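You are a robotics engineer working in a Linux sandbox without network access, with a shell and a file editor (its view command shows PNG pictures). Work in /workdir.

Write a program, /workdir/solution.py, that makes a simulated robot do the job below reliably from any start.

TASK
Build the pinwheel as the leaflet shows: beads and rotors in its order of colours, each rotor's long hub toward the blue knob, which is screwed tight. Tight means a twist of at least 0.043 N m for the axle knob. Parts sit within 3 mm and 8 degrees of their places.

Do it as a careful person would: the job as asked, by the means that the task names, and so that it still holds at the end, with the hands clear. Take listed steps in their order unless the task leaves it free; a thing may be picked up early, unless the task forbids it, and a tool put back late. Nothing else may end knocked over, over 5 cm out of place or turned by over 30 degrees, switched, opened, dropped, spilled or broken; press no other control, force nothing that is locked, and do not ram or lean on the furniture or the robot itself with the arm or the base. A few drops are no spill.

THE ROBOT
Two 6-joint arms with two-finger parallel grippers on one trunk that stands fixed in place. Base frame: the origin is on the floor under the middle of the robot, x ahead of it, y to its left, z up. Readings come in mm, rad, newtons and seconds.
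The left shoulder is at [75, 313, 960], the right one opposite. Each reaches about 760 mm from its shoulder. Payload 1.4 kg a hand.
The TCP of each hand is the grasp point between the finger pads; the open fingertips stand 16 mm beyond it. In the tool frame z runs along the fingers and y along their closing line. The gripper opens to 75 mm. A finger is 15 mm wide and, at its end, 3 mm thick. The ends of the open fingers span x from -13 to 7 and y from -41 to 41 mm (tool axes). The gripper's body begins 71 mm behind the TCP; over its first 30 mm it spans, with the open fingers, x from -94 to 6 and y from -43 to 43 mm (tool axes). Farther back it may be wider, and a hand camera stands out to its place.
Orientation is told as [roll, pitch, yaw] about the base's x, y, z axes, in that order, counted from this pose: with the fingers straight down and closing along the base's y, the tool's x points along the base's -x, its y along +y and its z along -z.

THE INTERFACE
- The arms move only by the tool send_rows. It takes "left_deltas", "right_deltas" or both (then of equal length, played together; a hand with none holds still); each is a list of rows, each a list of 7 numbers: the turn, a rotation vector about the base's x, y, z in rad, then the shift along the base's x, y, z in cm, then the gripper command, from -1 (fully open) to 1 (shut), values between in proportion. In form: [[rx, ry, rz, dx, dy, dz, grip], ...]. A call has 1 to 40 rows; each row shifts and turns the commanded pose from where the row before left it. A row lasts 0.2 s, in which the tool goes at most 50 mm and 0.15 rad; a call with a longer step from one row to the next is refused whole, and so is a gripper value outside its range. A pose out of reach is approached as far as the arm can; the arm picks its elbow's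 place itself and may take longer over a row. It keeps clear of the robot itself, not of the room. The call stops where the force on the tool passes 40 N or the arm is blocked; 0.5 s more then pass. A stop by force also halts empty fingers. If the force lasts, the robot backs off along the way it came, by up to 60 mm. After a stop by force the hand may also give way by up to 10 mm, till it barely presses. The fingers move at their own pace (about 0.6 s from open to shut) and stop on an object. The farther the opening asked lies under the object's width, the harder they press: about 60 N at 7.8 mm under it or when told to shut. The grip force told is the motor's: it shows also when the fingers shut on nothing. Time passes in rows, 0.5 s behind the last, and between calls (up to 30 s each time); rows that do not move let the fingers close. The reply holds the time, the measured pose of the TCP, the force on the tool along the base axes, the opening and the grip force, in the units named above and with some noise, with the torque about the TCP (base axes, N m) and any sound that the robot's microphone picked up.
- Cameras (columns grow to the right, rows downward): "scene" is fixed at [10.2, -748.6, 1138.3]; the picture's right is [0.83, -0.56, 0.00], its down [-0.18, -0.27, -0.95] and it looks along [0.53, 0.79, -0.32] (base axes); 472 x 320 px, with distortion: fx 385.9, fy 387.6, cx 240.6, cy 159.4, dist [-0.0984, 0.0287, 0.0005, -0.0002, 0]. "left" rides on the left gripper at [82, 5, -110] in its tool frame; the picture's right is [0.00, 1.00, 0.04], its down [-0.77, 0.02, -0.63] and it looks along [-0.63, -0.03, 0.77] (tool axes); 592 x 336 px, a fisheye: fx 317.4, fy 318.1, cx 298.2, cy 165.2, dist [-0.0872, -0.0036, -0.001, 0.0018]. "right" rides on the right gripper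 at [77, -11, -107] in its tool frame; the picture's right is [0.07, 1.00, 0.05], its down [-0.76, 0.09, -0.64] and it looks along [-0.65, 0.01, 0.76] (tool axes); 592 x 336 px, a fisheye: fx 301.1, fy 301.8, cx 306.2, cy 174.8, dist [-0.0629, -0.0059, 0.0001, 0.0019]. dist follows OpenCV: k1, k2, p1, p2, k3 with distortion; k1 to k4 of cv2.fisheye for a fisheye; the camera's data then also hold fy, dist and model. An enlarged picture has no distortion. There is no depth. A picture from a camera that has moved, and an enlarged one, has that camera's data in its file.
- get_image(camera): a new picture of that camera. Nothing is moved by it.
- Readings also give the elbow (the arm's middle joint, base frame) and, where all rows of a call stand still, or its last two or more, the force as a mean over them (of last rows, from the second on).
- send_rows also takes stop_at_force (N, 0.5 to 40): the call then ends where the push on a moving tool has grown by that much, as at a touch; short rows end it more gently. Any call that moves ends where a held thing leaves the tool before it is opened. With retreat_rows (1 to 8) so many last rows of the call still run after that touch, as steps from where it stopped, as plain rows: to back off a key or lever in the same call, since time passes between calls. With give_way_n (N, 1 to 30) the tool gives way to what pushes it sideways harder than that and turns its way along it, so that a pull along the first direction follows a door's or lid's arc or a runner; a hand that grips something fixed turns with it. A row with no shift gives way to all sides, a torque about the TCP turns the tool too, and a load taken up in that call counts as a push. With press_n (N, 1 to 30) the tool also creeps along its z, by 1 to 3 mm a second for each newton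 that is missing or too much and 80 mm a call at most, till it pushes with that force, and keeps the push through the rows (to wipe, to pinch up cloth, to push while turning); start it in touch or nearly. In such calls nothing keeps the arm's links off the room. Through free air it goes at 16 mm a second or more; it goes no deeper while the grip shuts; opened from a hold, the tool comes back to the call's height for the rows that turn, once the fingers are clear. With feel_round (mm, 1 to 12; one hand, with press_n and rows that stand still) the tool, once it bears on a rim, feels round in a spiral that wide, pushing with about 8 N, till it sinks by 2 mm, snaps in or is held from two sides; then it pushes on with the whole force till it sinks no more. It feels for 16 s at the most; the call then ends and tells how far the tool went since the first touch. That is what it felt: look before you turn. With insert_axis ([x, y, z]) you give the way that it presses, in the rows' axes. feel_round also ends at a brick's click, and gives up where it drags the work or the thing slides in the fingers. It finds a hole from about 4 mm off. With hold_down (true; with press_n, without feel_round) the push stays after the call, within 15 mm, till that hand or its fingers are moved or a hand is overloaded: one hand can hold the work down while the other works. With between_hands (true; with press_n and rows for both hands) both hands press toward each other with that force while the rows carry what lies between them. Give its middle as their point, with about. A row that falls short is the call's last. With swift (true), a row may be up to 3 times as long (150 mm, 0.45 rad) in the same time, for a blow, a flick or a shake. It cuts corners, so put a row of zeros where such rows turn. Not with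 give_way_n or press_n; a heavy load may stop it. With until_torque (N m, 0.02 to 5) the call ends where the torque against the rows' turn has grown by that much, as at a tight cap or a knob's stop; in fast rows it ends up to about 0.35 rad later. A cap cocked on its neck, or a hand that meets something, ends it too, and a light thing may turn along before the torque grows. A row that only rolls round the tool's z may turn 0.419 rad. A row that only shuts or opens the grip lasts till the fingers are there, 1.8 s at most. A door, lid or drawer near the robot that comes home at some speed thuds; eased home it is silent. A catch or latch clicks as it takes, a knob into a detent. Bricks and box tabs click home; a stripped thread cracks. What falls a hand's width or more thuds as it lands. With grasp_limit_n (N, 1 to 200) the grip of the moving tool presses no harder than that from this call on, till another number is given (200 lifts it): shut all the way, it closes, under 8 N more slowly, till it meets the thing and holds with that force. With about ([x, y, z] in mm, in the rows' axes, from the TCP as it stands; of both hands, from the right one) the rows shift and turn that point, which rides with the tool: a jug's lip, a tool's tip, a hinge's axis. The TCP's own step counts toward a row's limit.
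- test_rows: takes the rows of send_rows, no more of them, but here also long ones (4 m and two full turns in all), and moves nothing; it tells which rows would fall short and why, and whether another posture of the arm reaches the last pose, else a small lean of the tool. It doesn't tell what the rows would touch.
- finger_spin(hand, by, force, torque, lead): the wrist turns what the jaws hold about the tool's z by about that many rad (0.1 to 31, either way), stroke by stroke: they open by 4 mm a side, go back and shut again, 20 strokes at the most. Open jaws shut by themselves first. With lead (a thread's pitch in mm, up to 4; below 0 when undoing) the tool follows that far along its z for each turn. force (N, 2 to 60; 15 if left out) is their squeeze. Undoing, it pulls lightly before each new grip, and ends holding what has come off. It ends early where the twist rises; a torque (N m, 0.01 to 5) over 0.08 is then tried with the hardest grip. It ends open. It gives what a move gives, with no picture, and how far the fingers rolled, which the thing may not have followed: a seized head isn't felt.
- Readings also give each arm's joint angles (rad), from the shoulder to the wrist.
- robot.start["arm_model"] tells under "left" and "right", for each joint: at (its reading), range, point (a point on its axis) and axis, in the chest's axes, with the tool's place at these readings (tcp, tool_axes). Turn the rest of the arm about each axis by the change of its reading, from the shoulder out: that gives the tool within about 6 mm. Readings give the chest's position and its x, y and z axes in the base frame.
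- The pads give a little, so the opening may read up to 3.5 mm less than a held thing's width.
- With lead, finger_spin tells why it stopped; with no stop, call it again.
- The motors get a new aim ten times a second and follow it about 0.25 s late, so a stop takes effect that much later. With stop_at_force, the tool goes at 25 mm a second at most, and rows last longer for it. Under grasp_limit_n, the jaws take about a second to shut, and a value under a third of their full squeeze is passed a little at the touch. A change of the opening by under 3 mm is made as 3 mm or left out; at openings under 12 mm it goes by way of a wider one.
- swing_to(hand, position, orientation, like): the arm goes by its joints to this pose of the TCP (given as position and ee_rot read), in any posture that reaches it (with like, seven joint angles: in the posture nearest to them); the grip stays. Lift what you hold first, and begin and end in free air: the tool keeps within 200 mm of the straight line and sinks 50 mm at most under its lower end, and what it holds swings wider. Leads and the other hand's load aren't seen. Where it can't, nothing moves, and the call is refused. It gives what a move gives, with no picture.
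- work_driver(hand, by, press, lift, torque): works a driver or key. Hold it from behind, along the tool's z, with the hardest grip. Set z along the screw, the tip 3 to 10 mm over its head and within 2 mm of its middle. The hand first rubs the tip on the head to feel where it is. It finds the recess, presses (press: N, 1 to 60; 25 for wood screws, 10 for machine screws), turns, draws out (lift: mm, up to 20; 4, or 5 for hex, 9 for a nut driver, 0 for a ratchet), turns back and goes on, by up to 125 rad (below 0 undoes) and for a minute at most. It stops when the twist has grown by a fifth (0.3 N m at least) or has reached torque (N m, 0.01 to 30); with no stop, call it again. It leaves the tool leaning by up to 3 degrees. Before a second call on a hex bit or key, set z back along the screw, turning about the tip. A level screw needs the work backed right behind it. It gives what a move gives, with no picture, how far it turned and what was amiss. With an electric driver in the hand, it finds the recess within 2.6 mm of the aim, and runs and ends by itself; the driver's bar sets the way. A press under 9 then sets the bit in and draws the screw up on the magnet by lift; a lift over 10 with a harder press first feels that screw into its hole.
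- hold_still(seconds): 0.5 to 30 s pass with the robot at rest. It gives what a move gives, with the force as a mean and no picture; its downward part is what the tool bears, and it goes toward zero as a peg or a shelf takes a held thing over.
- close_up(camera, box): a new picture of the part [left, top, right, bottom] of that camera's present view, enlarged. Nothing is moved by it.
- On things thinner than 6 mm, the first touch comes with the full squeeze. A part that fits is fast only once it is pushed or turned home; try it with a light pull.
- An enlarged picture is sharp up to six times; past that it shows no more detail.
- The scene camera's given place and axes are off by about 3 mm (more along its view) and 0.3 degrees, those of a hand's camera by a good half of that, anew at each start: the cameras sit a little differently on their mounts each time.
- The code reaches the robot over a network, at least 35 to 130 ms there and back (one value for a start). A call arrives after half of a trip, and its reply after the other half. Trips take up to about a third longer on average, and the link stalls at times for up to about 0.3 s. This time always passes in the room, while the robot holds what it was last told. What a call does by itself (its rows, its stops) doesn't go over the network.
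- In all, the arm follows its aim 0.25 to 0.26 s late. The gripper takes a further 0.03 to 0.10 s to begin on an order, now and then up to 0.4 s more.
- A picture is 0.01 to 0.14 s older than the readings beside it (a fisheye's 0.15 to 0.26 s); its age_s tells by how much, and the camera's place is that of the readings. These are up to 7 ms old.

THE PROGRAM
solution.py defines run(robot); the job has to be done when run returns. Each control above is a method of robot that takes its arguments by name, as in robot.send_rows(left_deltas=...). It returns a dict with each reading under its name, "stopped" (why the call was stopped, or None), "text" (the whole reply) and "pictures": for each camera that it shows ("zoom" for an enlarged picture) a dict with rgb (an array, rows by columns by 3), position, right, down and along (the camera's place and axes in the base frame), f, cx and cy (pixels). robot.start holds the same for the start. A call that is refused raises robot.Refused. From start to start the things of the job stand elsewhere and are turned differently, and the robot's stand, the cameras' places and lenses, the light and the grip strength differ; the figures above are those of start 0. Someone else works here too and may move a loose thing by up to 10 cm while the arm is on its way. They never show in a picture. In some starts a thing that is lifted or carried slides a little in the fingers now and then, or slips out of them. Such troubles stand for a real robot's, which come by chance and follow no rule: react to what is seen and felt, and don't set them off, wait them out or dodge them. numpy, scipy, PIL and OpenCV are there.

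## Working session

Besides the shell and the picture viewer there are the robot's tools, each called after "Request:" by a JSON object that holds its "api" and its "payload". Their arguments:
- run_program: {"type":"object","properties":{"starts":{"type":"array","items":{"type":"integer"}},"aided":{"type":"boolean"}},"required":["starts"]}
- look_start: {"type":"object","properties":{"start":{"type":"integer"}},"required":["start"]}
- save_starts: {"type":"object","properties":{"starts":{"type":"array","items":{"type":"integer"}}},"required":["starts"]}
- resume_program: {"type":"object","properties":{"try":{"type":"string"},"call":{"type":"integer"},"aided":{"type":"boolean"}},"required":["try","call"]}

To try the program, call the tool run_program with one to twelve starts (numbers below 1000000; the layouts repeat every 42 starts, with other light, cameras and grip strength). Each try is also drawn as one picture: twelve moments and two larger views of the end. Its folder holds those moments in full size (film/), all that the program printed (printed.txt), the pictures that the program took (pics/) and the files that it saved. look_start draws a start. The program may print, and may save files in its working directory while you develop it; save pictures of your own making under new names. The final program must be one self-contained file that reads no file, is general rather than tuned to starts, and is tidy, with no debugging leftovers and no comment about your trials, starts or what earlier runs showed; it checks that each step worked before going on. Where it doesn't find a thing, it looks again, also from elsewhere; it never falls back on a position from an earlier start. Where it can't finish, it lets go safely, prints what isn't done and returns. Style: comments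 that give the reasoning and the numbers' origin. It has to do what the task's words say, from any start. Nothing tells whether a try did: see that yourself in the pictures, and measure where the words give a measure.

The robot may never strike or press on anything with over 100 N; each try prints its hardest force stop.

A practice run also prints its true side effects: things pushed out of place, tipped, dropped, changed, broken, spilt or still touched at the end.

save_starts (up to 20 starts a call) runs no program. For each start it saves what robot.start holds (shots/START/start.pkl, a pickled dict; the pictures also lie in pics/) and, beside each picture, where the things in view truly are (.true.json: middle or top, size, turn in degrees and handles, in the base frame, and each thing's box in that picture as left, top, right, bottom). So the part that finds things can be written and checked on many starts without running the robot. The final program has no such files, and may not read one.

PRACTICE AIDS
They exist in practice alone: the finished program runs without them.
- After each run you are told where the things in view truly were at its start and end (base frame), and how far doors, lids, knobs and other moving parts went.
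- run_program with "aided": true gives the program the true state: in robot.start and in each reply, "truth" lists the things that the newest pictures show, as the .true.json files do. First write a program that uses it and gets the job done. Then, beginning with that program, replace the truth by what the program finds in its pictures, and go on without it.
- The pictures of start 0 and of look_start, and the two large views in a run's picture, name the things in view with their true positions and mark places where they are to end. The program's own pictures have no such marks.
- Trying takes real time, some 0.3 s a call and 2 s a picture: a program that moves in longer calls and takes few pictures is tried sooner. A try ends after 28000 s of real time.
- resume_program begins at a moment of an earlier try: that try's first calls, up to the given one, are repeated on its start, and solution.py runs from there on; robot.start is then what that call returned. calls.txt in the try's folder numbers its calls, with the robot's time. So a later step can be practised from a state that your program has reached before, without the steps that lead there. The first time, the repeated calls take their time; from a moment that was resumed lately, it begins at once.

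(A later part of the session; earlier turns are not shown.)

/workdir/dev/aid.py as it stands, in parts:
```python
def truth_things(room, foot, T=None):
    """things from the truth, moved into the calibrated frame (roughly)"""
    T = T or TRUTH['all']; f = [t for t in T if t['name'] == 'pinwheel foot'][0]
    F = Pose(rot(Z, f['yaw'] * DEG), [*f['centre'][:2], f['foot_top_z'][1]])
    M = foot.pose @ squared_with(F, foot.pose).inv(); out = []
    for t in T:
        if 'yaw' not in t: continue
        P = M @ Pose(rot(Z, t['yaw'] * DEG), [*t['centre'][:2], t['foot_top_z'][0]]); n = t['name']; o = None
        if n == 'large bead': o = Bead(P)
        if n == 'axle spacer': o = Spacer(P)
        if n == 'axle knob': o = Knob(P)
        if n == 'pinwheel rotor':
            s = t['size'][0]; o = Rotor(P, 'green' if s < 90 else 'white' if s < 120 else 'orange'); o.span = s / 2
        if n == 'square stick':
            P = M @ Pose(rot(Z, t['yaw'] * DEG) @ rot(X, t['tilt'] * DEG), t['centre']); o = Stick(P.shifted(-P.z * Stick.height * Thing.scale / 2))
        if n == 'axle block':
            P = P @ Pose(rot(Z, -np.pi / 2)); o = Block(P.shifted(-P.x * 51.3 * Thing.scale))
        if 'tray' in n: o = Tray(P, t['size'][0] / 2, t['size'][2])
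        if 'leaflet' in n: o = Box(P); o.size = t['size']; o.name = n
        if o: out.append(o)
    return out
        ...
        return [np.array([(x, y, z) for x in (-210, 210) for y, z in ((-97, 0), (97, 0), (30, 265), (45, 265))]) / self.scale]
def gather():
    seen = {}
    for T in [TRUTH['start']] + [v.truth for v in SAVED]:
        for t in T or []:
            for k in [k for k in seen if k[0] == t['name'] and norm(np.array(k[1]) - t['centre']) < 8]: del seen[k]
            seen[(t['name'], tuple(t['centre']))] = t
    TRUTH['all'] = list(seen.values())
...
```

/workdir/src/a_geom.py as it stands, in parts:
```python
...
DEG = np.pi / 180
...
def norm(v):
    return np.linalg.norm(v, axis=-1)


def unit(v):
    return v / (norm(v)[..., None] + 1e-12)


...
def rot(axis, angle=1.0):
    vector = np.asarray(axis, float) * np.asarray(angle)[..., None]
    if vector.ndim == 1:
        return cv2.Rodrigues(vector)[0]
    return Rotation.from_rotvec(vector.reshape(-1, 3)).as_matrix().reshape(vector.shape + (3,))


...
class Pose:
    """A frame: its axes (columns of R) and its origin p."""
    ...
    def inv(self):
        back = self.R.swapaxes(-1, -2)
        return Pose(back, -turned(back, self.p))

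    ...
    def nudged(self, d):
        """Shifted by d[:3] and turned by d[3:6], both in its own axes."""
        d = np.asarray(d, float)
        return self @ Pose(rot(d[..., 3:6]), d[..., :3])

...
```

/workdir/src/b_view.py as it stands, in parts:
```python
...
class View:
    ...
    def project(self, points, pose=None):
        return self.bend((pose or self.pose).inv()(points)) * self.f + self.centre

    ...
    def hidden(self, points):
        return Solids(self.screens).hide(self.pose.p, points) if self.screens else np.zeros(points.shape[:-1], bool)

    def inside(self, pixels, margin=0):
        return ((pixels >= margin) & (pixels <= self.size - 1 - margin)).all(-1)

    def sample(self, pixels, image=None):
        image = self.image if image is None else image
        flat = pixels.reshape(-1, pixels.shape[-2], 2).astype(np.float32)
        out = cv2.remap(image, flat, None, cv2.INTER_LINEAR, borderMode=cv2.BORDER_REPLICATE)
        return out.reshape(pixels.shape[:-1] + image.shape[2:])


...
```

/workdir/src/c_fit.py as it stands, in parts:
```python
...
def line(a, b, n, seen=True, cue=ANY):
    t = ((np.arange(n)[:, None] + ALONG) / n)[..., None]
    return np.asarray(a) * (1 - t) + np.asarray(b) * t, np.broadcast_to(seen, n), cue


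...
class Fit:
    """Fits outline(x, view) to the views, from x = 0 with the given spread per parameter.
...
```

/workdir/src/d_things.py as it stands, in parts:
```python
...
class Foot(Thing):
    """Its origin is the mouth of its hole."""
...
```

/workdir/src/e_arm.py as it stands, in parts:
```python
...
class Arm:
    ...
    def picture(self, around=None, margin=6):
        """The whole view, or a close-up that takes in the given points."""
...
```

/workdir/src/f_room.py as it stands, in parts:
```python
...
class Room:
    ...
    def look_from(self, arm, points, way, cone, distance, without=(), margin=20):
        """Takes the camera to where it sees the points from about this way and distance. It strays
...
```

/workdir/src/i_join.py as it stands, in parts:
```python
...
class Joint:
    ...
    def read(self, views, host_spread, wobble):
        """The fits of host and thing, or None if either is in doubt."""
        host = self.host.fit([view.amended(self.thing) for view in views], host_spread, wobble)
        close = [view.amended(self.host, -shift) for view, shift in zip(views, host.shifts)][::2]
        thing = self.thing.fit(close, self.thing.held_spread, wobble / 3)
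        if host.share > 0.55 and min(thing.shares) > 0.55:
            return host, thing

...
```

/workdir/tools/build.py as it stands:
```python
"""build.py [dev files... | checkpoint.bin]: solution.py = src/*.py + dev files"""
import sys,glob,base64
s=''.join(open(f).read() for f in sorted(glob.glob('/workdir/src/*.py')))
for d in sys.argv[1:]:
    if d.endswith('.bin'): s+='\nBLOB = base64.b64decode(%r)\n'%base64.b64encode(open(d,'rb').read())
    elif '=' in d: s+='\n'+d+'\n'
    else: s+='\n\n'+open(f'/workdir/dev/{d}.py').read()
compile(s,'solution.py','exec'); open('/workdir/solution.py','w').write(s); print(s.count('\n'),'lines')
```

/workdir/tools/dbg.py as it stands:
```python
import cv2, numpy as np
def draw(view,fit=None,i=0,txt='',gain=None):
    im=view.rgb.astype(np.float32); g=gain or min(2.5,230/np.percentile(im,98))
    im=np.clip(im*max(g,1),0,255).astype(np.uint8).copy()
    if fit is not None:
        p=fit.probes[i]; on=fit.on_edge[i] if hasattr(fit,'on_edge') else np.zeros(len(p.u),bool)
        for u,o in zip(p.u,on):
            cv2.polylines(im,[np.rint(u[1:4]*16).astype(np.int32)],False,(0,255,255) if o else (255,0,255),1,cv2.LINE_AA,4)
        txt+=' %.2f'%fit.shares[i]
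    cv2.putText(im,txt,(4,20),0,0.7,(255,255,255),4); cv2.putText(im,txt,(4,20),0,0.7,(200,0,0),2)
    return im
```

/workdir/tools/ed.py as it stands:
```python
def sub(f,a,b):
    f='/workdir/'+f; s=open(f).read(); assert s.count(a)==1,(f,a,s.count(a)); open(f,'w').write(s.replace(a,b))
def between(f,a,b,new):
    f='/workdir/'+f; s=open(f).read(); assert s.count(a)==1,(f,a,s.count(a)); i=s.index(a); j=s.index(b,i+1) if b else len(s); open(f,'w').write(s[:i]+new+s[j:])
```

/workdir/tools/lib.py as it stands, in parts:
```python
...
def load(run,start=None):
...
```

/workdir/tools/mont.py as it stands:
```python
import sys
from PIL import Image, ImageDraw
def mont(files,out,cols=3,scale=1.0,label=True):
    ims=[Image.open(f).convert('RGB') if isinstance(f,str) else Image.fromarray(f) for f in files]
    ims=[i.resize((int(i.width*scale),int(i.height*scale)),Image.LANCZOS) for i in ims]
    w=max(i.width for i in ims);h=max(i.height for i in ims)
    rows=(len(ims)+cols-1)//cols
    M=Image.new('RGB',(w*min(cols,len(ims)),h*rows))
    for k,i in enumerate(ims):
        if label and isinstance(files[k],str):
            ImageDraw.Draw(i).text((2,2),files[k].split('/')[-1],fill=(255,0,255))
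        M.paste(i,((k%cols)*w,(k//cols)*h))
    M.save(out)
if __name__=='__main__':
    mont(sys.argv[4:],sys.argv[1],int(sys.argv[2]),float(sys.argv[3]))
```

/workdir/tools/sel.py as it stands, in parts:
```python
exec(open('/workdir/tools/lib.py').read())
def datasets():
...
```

Request:
{"api": "run_program", "payload": {"starts": [0,2,7], "aided": true}}

```text
start 0: the program ran to its end; ended at 229 s after 95 calls; force stops 0; side effects: none; picture: runs/039_start0/film.png
truly, at the start (base frame, mm): pinwheel foot middle [577.0, -6.0, 760.0], turned -73.0 degrees; square stick middle [519.0, 154.0, 761.0], turned 106.0 degrees; axle block middle [531.0, 223.0, 763.0], turned -85.0 degrees; pinwheel rotor middle [562.0, -191.0, 763.0], turned 127.0 degrees; large bead middle [682.0, 378.0, 759.0], turned 26.0 degrees; pinwheel rotor middle [450.0, -319.0, 763.0], turned 27.0 degrees; large bead middle [543.0, 331.0, 764.0], turned 100.0 degrees; pinwheel rotor middle [414.0, -187.0, 763.0], turned 144.0 degrees; large bead middle [535.0, 425.0, 759.0], turned -146.0 degrees; axle spacer middle [489.0, 265.0, 754.0], turned 93.0 degrees; axle spacer middle [415.0, 263.0, 754.0], turned 145.0 degrees; axle knob middle [570.0, -360.0, 757.0], turned -179.0 degrees; rotor tray middle [518.0, -262.0, 752.0], turned -84.0 degrees
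truly, at the end (base frame, mm): pinwheel foot middle [577.0, -6.0, 760.0], turned -73.0 degrees; square stick middle [519.0, 154.0, 761.0], turned 106.0 degrees; axle block middle [531.0, 223.0, 763.0], turned -85.0 degrees; pinwheel rotor middle [562.0, -191.0, 763.0], turned 127.0 degrees; large bead middle [682.0, 378.0, 759.0], turned 26.0 degrees; pinwheel rotor middle [450.0, -319.0, 763.0], turned 27.0 degrees; large bead middle [543.0, 331.0, 764.0], turned 100.0 degrees; pinwheel rotor middle [414.0, -187.0, 763.0], turned 144.0 degrees; large bead middle [535.0, 425.0, 759.0], turned -146.0 degrees; axle spacer middle [489.0, 265.0, 754.0], turned 93.0 degrees; axle spacer middle [415.0, 263.0, 754.0], turned 145.0 degrees; axle knob middle [570.0, -360.0, 757.0], turned -179.0 degrees; stick parts tray middle [523.0, 246.0, 754.0], turned -85.0 degrees; rotor tray middle [518.0, -262.0, 752.0], turned -84.0 degrees
[ 58  149] cal n 24 rms [0.8 0.8 0.6 0.5 0.4 0.5] max 2.0 scale 1.0136 foot [576.   -5.5 776.8]
[ 58  149] CHECKPOINT cal
[ 94  222] KeyError('yaw')
Traceback (most recent call last):
  File "solution.py", line 1628, in run
    gather(); things = truth_things(room, foot); room.things += things
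                       ~~~~~~~~~~~~^^^^^^^^^^^^
  File "solution.py", line 1575, in truth_things
    P = M @ Pose(rot(Z, t['yaw'] * DEG), [*t['centre'][:2], t['foot_top_z'][0]]); n = t['name']; o = None
                        ~^^^^^^^
KeyError: 'yaw'
[ 95  229] real 212.506450176239 20.43210535

start 2: the program ran to its end; ended at 216 s after 94 calls; force stops 0; side effects: none; picture: runs/039_start2/film.png
truly, at the start (base frame, mm): pinwheel foot middle [418.0, -98.0, 752.0], turned 151.0 degrees; square stick middle [402.0, 34.0, 754.0], turned 81.0 degrees; axle block middle [374.0, 96.0, 756.0], turned 68.0 degrees; pinwheel rotor middle [504.0, -305.0, 754.0], turned 44.0 degrees; large bead middle [537.0, 183.0, 751.0], turned 170.0 degrees; pinwheel rotor middle [365.0, -461.0, 754.0], turned 108.0 degrees; large bead middle [355.0, 309.0, 751.0], turned 109.0 degrees; pinwheel rotor middle [346.0, -308.0, 754.0], turned -138.0 degrees; large bead middle [285.0, 235.0, 756.0], turned -42.0 degrees; axle spacer middle [232.0, 99.0, 741.0], turned 117.0 degrees; axle spacer middle [264.0, 37.0, 746.0], turned 103.0 degrees; axle knob middle [612.0, -459.0, 743.0], turned -86.0 degrees; stick parts tray middle [380.0, 136.0, 746.0], turned -85.0 degrees; rotor tray middle [440.0, -369.0, 744.0], turned -89.0 degrees
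truly, at the end (base frame, mm): pinwheel foot middle [418.0, -98.0, 752.0], turned 151.0 degrees; square stick middle [402.0, 34.0, 754.0], turned 81.0 degrees; axle block middle [374.0, 96.0, 756.0], turned 68.0 degrees; pinwheel rotor middle [504.0, -305.0, 754.0], turned 44.0 degrees; large bead middle [537.0, 183.0, 751.0], turned 170.0 degrees; pinwheel rotor middle [365.0, -461.0, 754.0], turned 108.0 degrees; large bead middle [355.0, 309.0, 751.0], turned 109.0 degrees; pinwheel rotor middle [346.0, -308.0, 754.0], turned -138.0 degrees; large bead middle [285.0, 235.0, 756.0], turned -42.0 degrees; axle spacer middle [232.0, 99.0, 741.0], turned 117.0 degrees; axle spacer middle [264.0, 37.0, 746.0], turned 103.0 degrees; axle knob middle [612.0, -459.0, 743.0], turned -86.0 degrees; rotor tray middle [440.0, -369.0, 744.0], turned -89.0 degrees; stick parts tray middle [380.0, 136.0, 746.0], turned -85.0 degrees
[ 57  146] cal n 25 rms [0.8 0.8 0.9 0.6 0.8 0.8] max 2.5 scale 0.9965 foot [412.2 -98.1 770.4]
[ 57  146] CHECKPOINT cal
[ 93  209] KeyError('yaw')
Traceback (most recent call last):
  File "solution.py", line 1628, in run
    gather(); things = truth_things(room, foot); room.things += things
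                       ~~~~~~~~~~~~^^^^^^^^^^^^
  File "solution.py", line 1575, in truth_things
    P = M @ Pose(rot(Z, t['yaw'] * DEG), [*t['centre'][:2], t['foot_top_z'][0]]); n = t['name']; o = None
                        ~^^^^^^^
KeyError: 'yaw'
[ 94  216] real 203.00832748413086 17.356282789

start 7: the program ran to its end; ended at 230 s after 96 calls; force stops 0; side effects: none; picture: runs/039_start7/film.png
truly, at the start (base frame, mm): pinwheel foot middle [587.0, -46.0, 756.0], turned -60.0 degrees; square stick middle [462.0, 116.0, 757.0], turned 88.0 degrees; axle block middle [464.0, 168.0, 762.0], turned -81.0 degrees; pinwheel rotor middle [586.0, -267.0, 758.0], turned 19.0 degrees; large bead middle [601.0, 277.0, 755.0], turned 150.0 degrees; pinwheel rotor middle [459.0, -364.0, 758.0], turned 104.0 degrees; large bead middle [433.0, 272.0, 761.0], turned 114.0 degrees; pinwheel rotor middle [447.0, -234.0, 758.0], turned -113.0 degrees; large bead middle [298.0, 187.0, 755.0], turned 136.0 degrees; axle spacer middle [316.0, 118.0, 745.0], turned -30.0 degrees; axle spacer middle [350.0, 114.0, 751.0], turned 31.0 degrees; axle knob middle [650.0, -360.0, 753.0], turned -129.0 degrees; stick parts tray middle [454.0, 191.0, 752.0], turned -81.0 degrees; rotor tray middle [540.0, -310.0, 749.0], turned -91.0 degrees
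truly, at the end (base frame, mm): pinwheel foot middle [587.0, -46.0, 756.0], turned -60.0 degrees; square stick middle [462.0, 116.0, 757.0], turned 88.0 degrees; axle block middle [464.0, 168.0, 762.0], turned -81.0 degrees; pinwheel rotor middle [586.0, -267.0, 758.0], turned 19.0 degrees; large bead middle [601.0, 277.0, 755.0], turned 150.0 degrees; pinwheel rotor middle [459.0, -364.0, 758.0], turned 104.0 degrees; large bead middle [433.0, 272.0, 761.0], turned 114.0 degrees; pinwheel rotor middle [447.0, -234.0, 758.0], turned -113.0 degrees; large bead middle [298.0, 187.0, 755.0], turned 136.0 degrees; axle spacer middle [316.0, 118.0, 745.0], turned -30.0 degrees; axle spacer middle [350.0, 114.0, 751.0], turned 31.0 degrees; axle knob middle [650.0, -360.0, 753.0], turned -129.0 degrees; stick parts tray middle [454.0, 191.0, 752.0], turned -81.0 degrees; rotor tray middle [540.0, -310.0, 749.0], turned -91.0 degrees
[ 62  158] cal n 25 rms [1.  1.6 1.2 0.5 0.7 0.8] max 4.8 scale 0.9760 foot [589.8 -43.2 771.7]
[ 62  158] CHECKPOINT cal
[ 78  186] KeyError('yaw')
[ 95  225] KeyError('yaw')
Traceback (most recent call last):
  File "solution.py", line 1628, in run
    gather(); things = truth_things(room, foot); room.things += things
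                       ~~~~~~~~~~~~^^^^^^^^^^^^
  File "solution.py", line 1575, in truth_things
    P = M @ Pose(rot(Z, t['yaw'] * DEG), [*t['centre'][:2], t['foot_top_z'][0]]); n = t['name']; o = None
                        ~^^^^^^^
KeyError: 'yaw'
[ 96  230] real 213.49903178215027 21.528830686
```

```bash
cd /workdir && python - <<'E'
exec(open('/workdir/tools/ed.py').read())
sub('dev/aid.py',"    for t in T:\n        P = M","    for t in T:\n        if 'yaw' not in t: continue\n        P = M")
exec(open('/workdir/tools/lib.py').read())
room,V,L=load('039_start0')
print({t['name']:list(t) for v in V for t in v.truth if 'yaw' not in t})
S=[v for v in V if v.tag in('survey','leaflet')]
print([(v.side,v.tag) for v in V if v.tag])
mont([v.rgb for v in S],'/tmp/a.png',4,0.66)
E
```

```text
{'white t-shirt': ['name', 'centre', 'corners', 'top_z', 'own_corners', 'lies_open', 'neck']}
[('left', 'survey'), ('left', 'survey'), ('left', 'survey'), ('left', 'survey'), ('left', 'survey'), ('left', 'survey'), ('left', 'survey'), ('left', 'leaflet'), ('left', 'leaflet_all'), ('left', 'leaflet_half'), ('left', 'leaflet_half'), ('right', 'survey'), ('right', 'survey'), ('right', 'survey'), ('right', 'survey'), ('right', 'survey'), ('right', 'survey'), ('right', 'survey'), ('right', 'leaflet')]
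```

View /tmp/a.png

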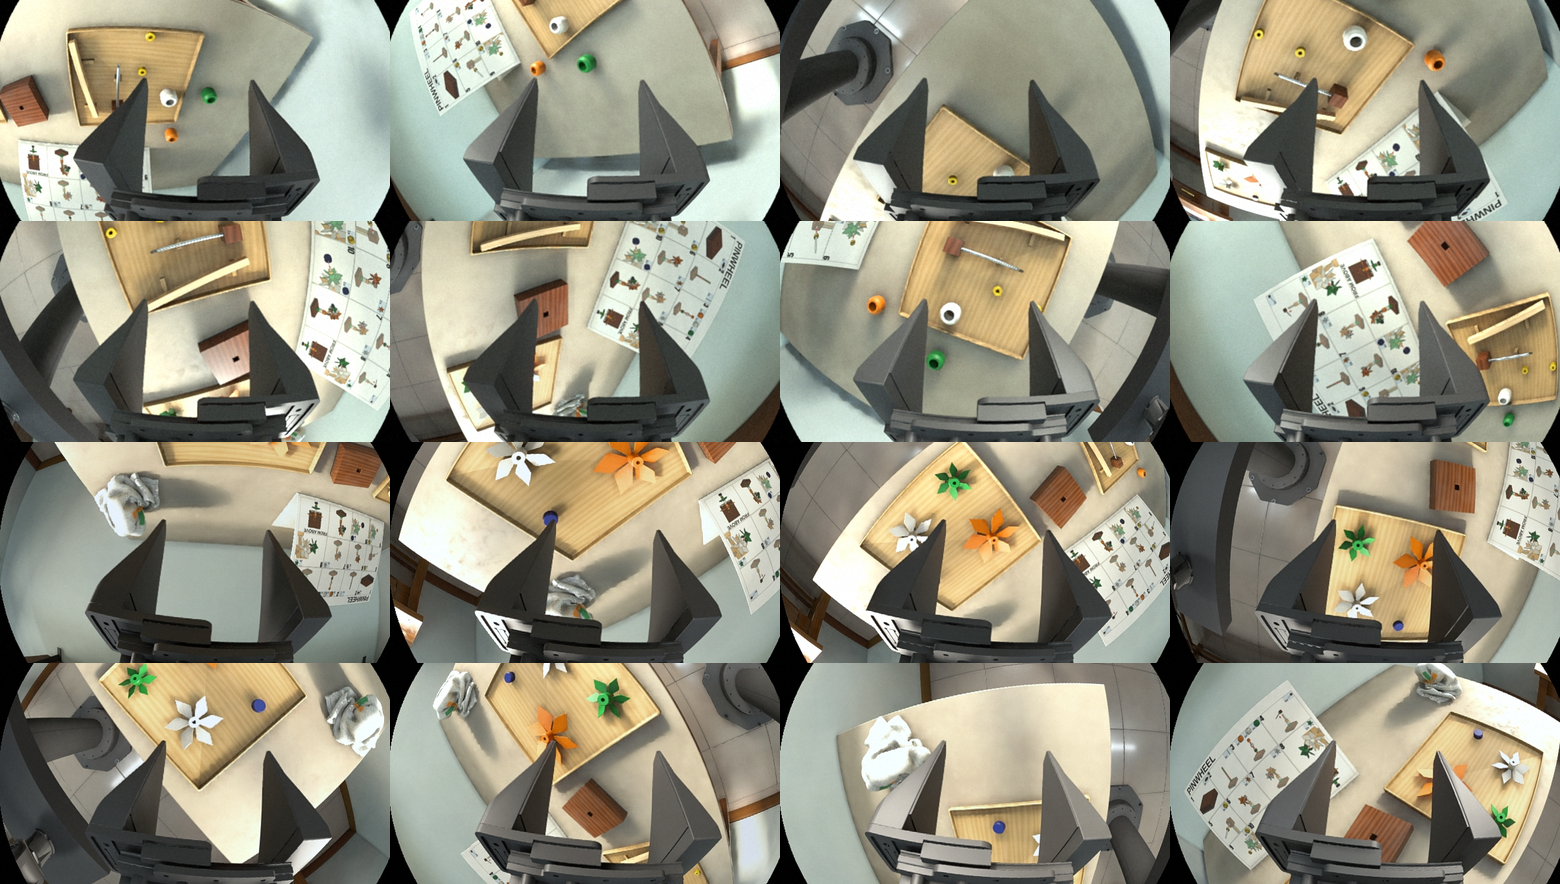

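```bash
cd /workdir && python - <<'E'
exec(open('/workdir/tools/lib.py').read())
ims=[]
for s in (0,2,7):
    room,V,L=load('039_start%d'%s)
    ims+=[v.rgb for v in V if v.tag in('leaflet_all','leaflet_half')][:3]
    T={t['name']:t for v in V for t in v.truth}
    print({k:T['white t-shirt'][k] for k in('centre','top_z')} if 'white t-shirt' in T else None,room.table, {k:v for k,v in T['pinwheel leaflet'].items() if k!='box'}, [n for n in T if n not in ('square stick', 'axle knob', 'axle block', 'large bead', 'pinwheel rotor', 'axle spacer', 'pinwheel leaflet', 'stick parts tray', 'rotor tray', 'pinwheel foot')])
mont(ims,'/tmp/a.png',3,0.85)
E
```

```text
{'centre': [815.0, -523.0, 776.0], 'top_z': 856.0} 745.5406431807852 {'name': 'pinwheel leaflet', 'centre': [844.0, 119.0, 877.0], 'size': [420.0, 193.0, 265.0], 'yaw': -92.0, 'tilt': 0, 'foot_top_z': [744.0, 1010.0]} ['white t-shirt']
{'centre': [728.0, -597.0, 768.0], 'top_z': 848.0} 739.6619074604018 {'name': 'pinwheel leaflet', 'centre': [710.0, -37.0, 869.0], 'size': [420.0, 193.0, 265.0], 'yaw': -83.0, 'tilt': 0, 'foot_top_z': [736.0, 1002.0]} ['white t-shirt']
{'centre': [849.0, -539.0, 773.0], 'top_z': 852.0} 741.5539614450263 {'name': 'pinwheel leaflet', 'centre': [790.0, -21.0, 874.0], 'size': [420.0, 193.0, 265.0], 'yaw': -82.0, 'tilt': 0, 'foot_top_z': [741.0, 1007.0]} ['white t-shirt']
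```

View /tmp/a.png

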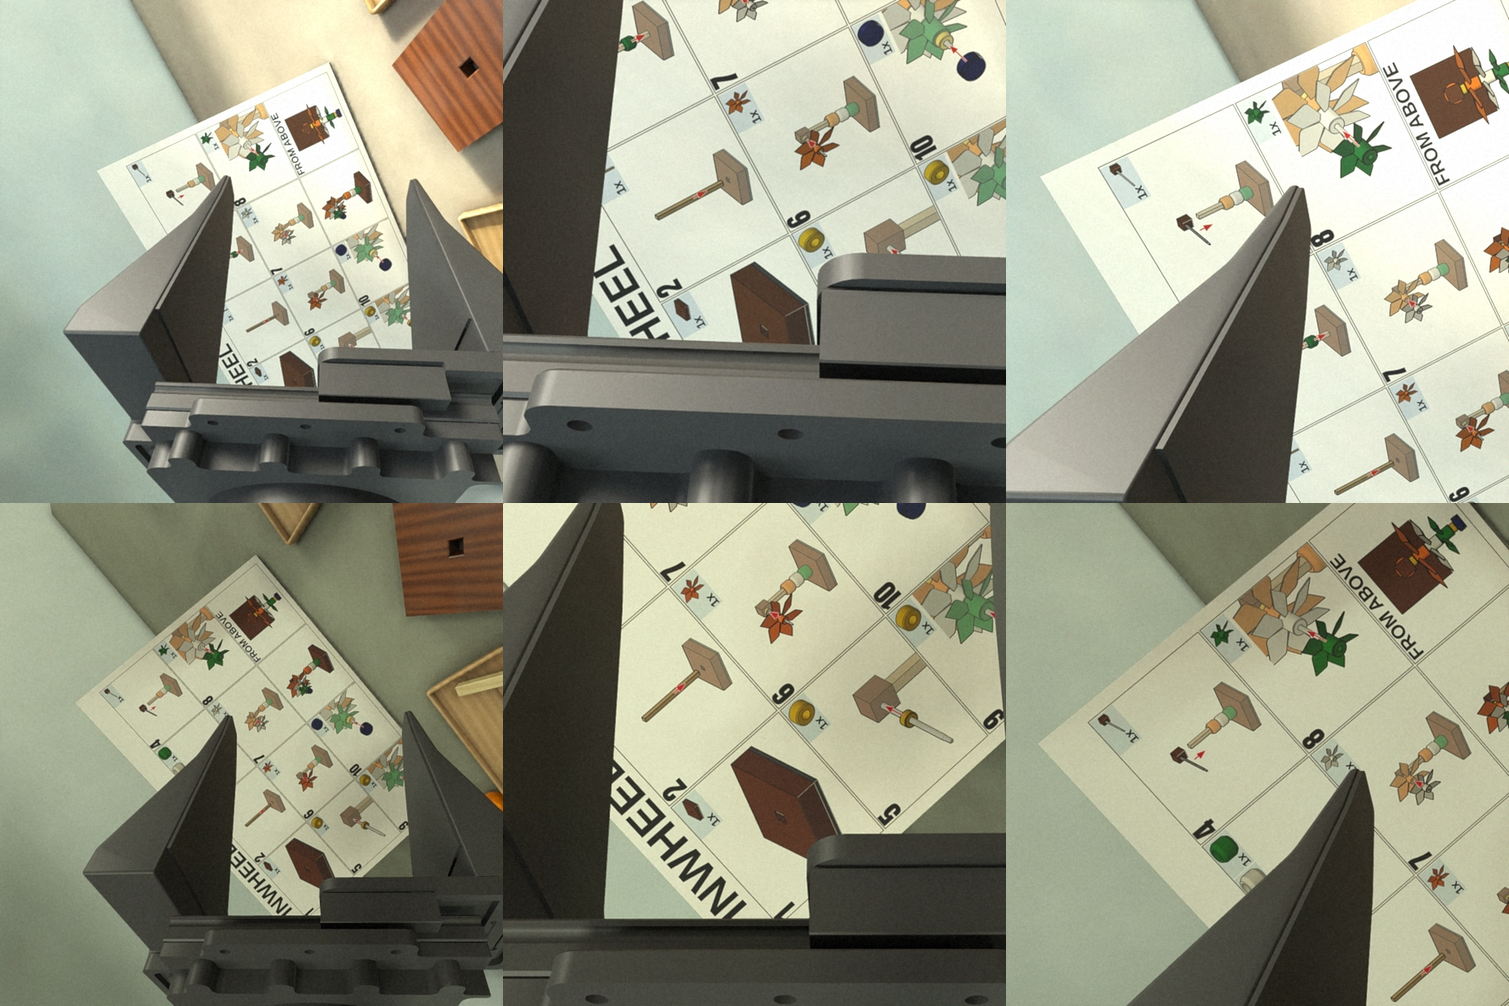

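```bash
cd /workdir && cat >> tools/lib.py <<'E'
TRUTH={}
exec(open('/workdir/dev/aid.py').read().split('def gather')[0])
def scene(run):
    """room (foot only), views, true things"""
    room,V,L=load(run); foot=Foot(Pose(*L['things'][0][1:])); room.things=[foot]
    seen={}
    for v in V:
        for t in v.truth or []: seen[(t['name'],tuple(np.round(np.array(t['centre'])/10)))]=t
    T=[]
    for t in seen.values():
        if not any(t['name']==o['name'] and norm(np.subtract(t['centre'],o['centre']))<8 for o in T): T.append(t)
    return room,V,truth_things(room,foot,T)
E
python - <<'E'
exec(open('/workdir/tools/lib.py').read())
ims=[]
for s in (0,2,7):
    room,V,T=scene('039_start%d'%s)
    b=[t for t in T if isinstance(t,Box)][0]
    P=b.pose@Pose(rot(X,63.2*DEG),(0,-96.5,0))
    W=[v for v in V if v.tag]
    def outline(x,view):
        p=P.nudged(x); w,h=210+x[6],297+x[7]
        c=[p(np.array(a,float)) for a in((-w,0,0),(w,0,0),(w,h,0),(-w,h,0))]
        return [line(c[i],c[(i+1)%4],30) for i in range(4)]
    f=Fit(outline,[4,4,4,.02,.02,.02,2,3],W); print(s,f.x[:3],f.x[3:6]/DEG,f.x[6:],f.share, b.pose.inv()(P.nudged(f.x).p))
    P=P.nudged(f.x)
    x,y=np.meshgrid(np.arange(-210,210,.33),np.arange(297,0,-.33)); pts=P(np.stack([x,y,0*x],-1))
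    acc=0;wt=0
    for v in W:
        u=v.project(pts); ok=v.inside(u,2)&(unit(pts-v.pose.p)@v.pose.z>.5); ok[ok]=~v.hidden(pts[ok]); w=ok*(v.f[0]/norm(pts-v.pose.p))**6
        acc=acc+v.sample(u)*w[...,None];wt=wt+w[...,None]
    ims.append((acc/(wt+1e-9)).astype(np.uint8))
im=ims[0].copy()
for x in range(-200,201,50): cv2.putText(im,str(x),(int((x+210)/.33),12),0,.4,(255,0,0)); cv2.line(im,(int((x+210)/.33),0),(int((x+210)/.33),30),(255,0,0))
for y in range(0,297,25): cv2.putText(im,str(y),(2,int((297-y)/.33)),0,.4,(255,0,0)); cv2.line(im,(0,int((297-y)/.33)),(30,int((297-y)/.33)),(255,0,0))
mont([im],'/tmp/a.png',1,1)
E
```

```text
0 [0.13 4.96 2.69] [-2.99  0.5   0.07] [0.42 3.46] 0.9471264367816092 [  0.13 -96.67   5.64]
2 [1.69 3.8  1.75] [-3.24  0.48  0.08] [0.46 4.34] 0.9119241192411924 [  1.69 -96.35   4.18]
7 [-0.69  3.89  3.45] [-3.13  0.29  0.  ] [0.36 2.46] 0.8440860215053764 [ -0.69 -97.83   5.03]
```

View /tmp/a.png

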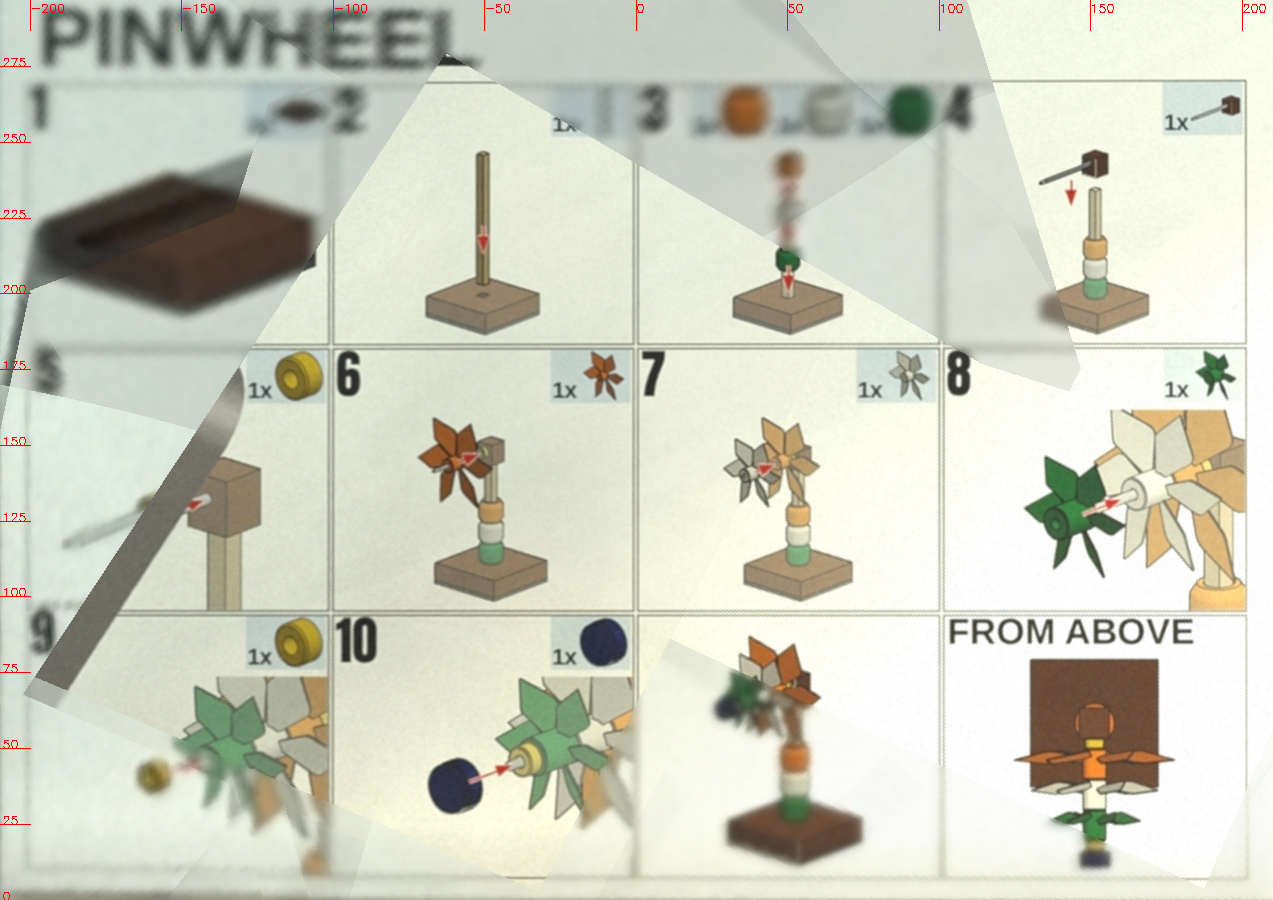

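```bash
cd /workdir && python - <<'E'
exec(open('/workdir/tools/ed.py').read())
between('dev/s1.py',"            try:\n                room.look_from(arm, foot","            except Exception as e","""            try:
                gather(); l = [t for t in truth_things(room, foot) if isinstance(t, Box)][0]; P = l.pose @ Pose(rot(X, 60 * DEG), (0, -96.5, 5))
                pts = P(np.array([(50, 243, 0), (50, 211, 0), (-11, 173, 0), (90, 173, 0), (191, 173, 0)]))
                room.look_from(arm, pts, P.z, 0.25, 350, margin=30)
                room.picture(arm, pts, margin=25).tag = 'leaflet'
""")
E
python tools/build.py hooks aid s1
```

```text
1639 lines
```

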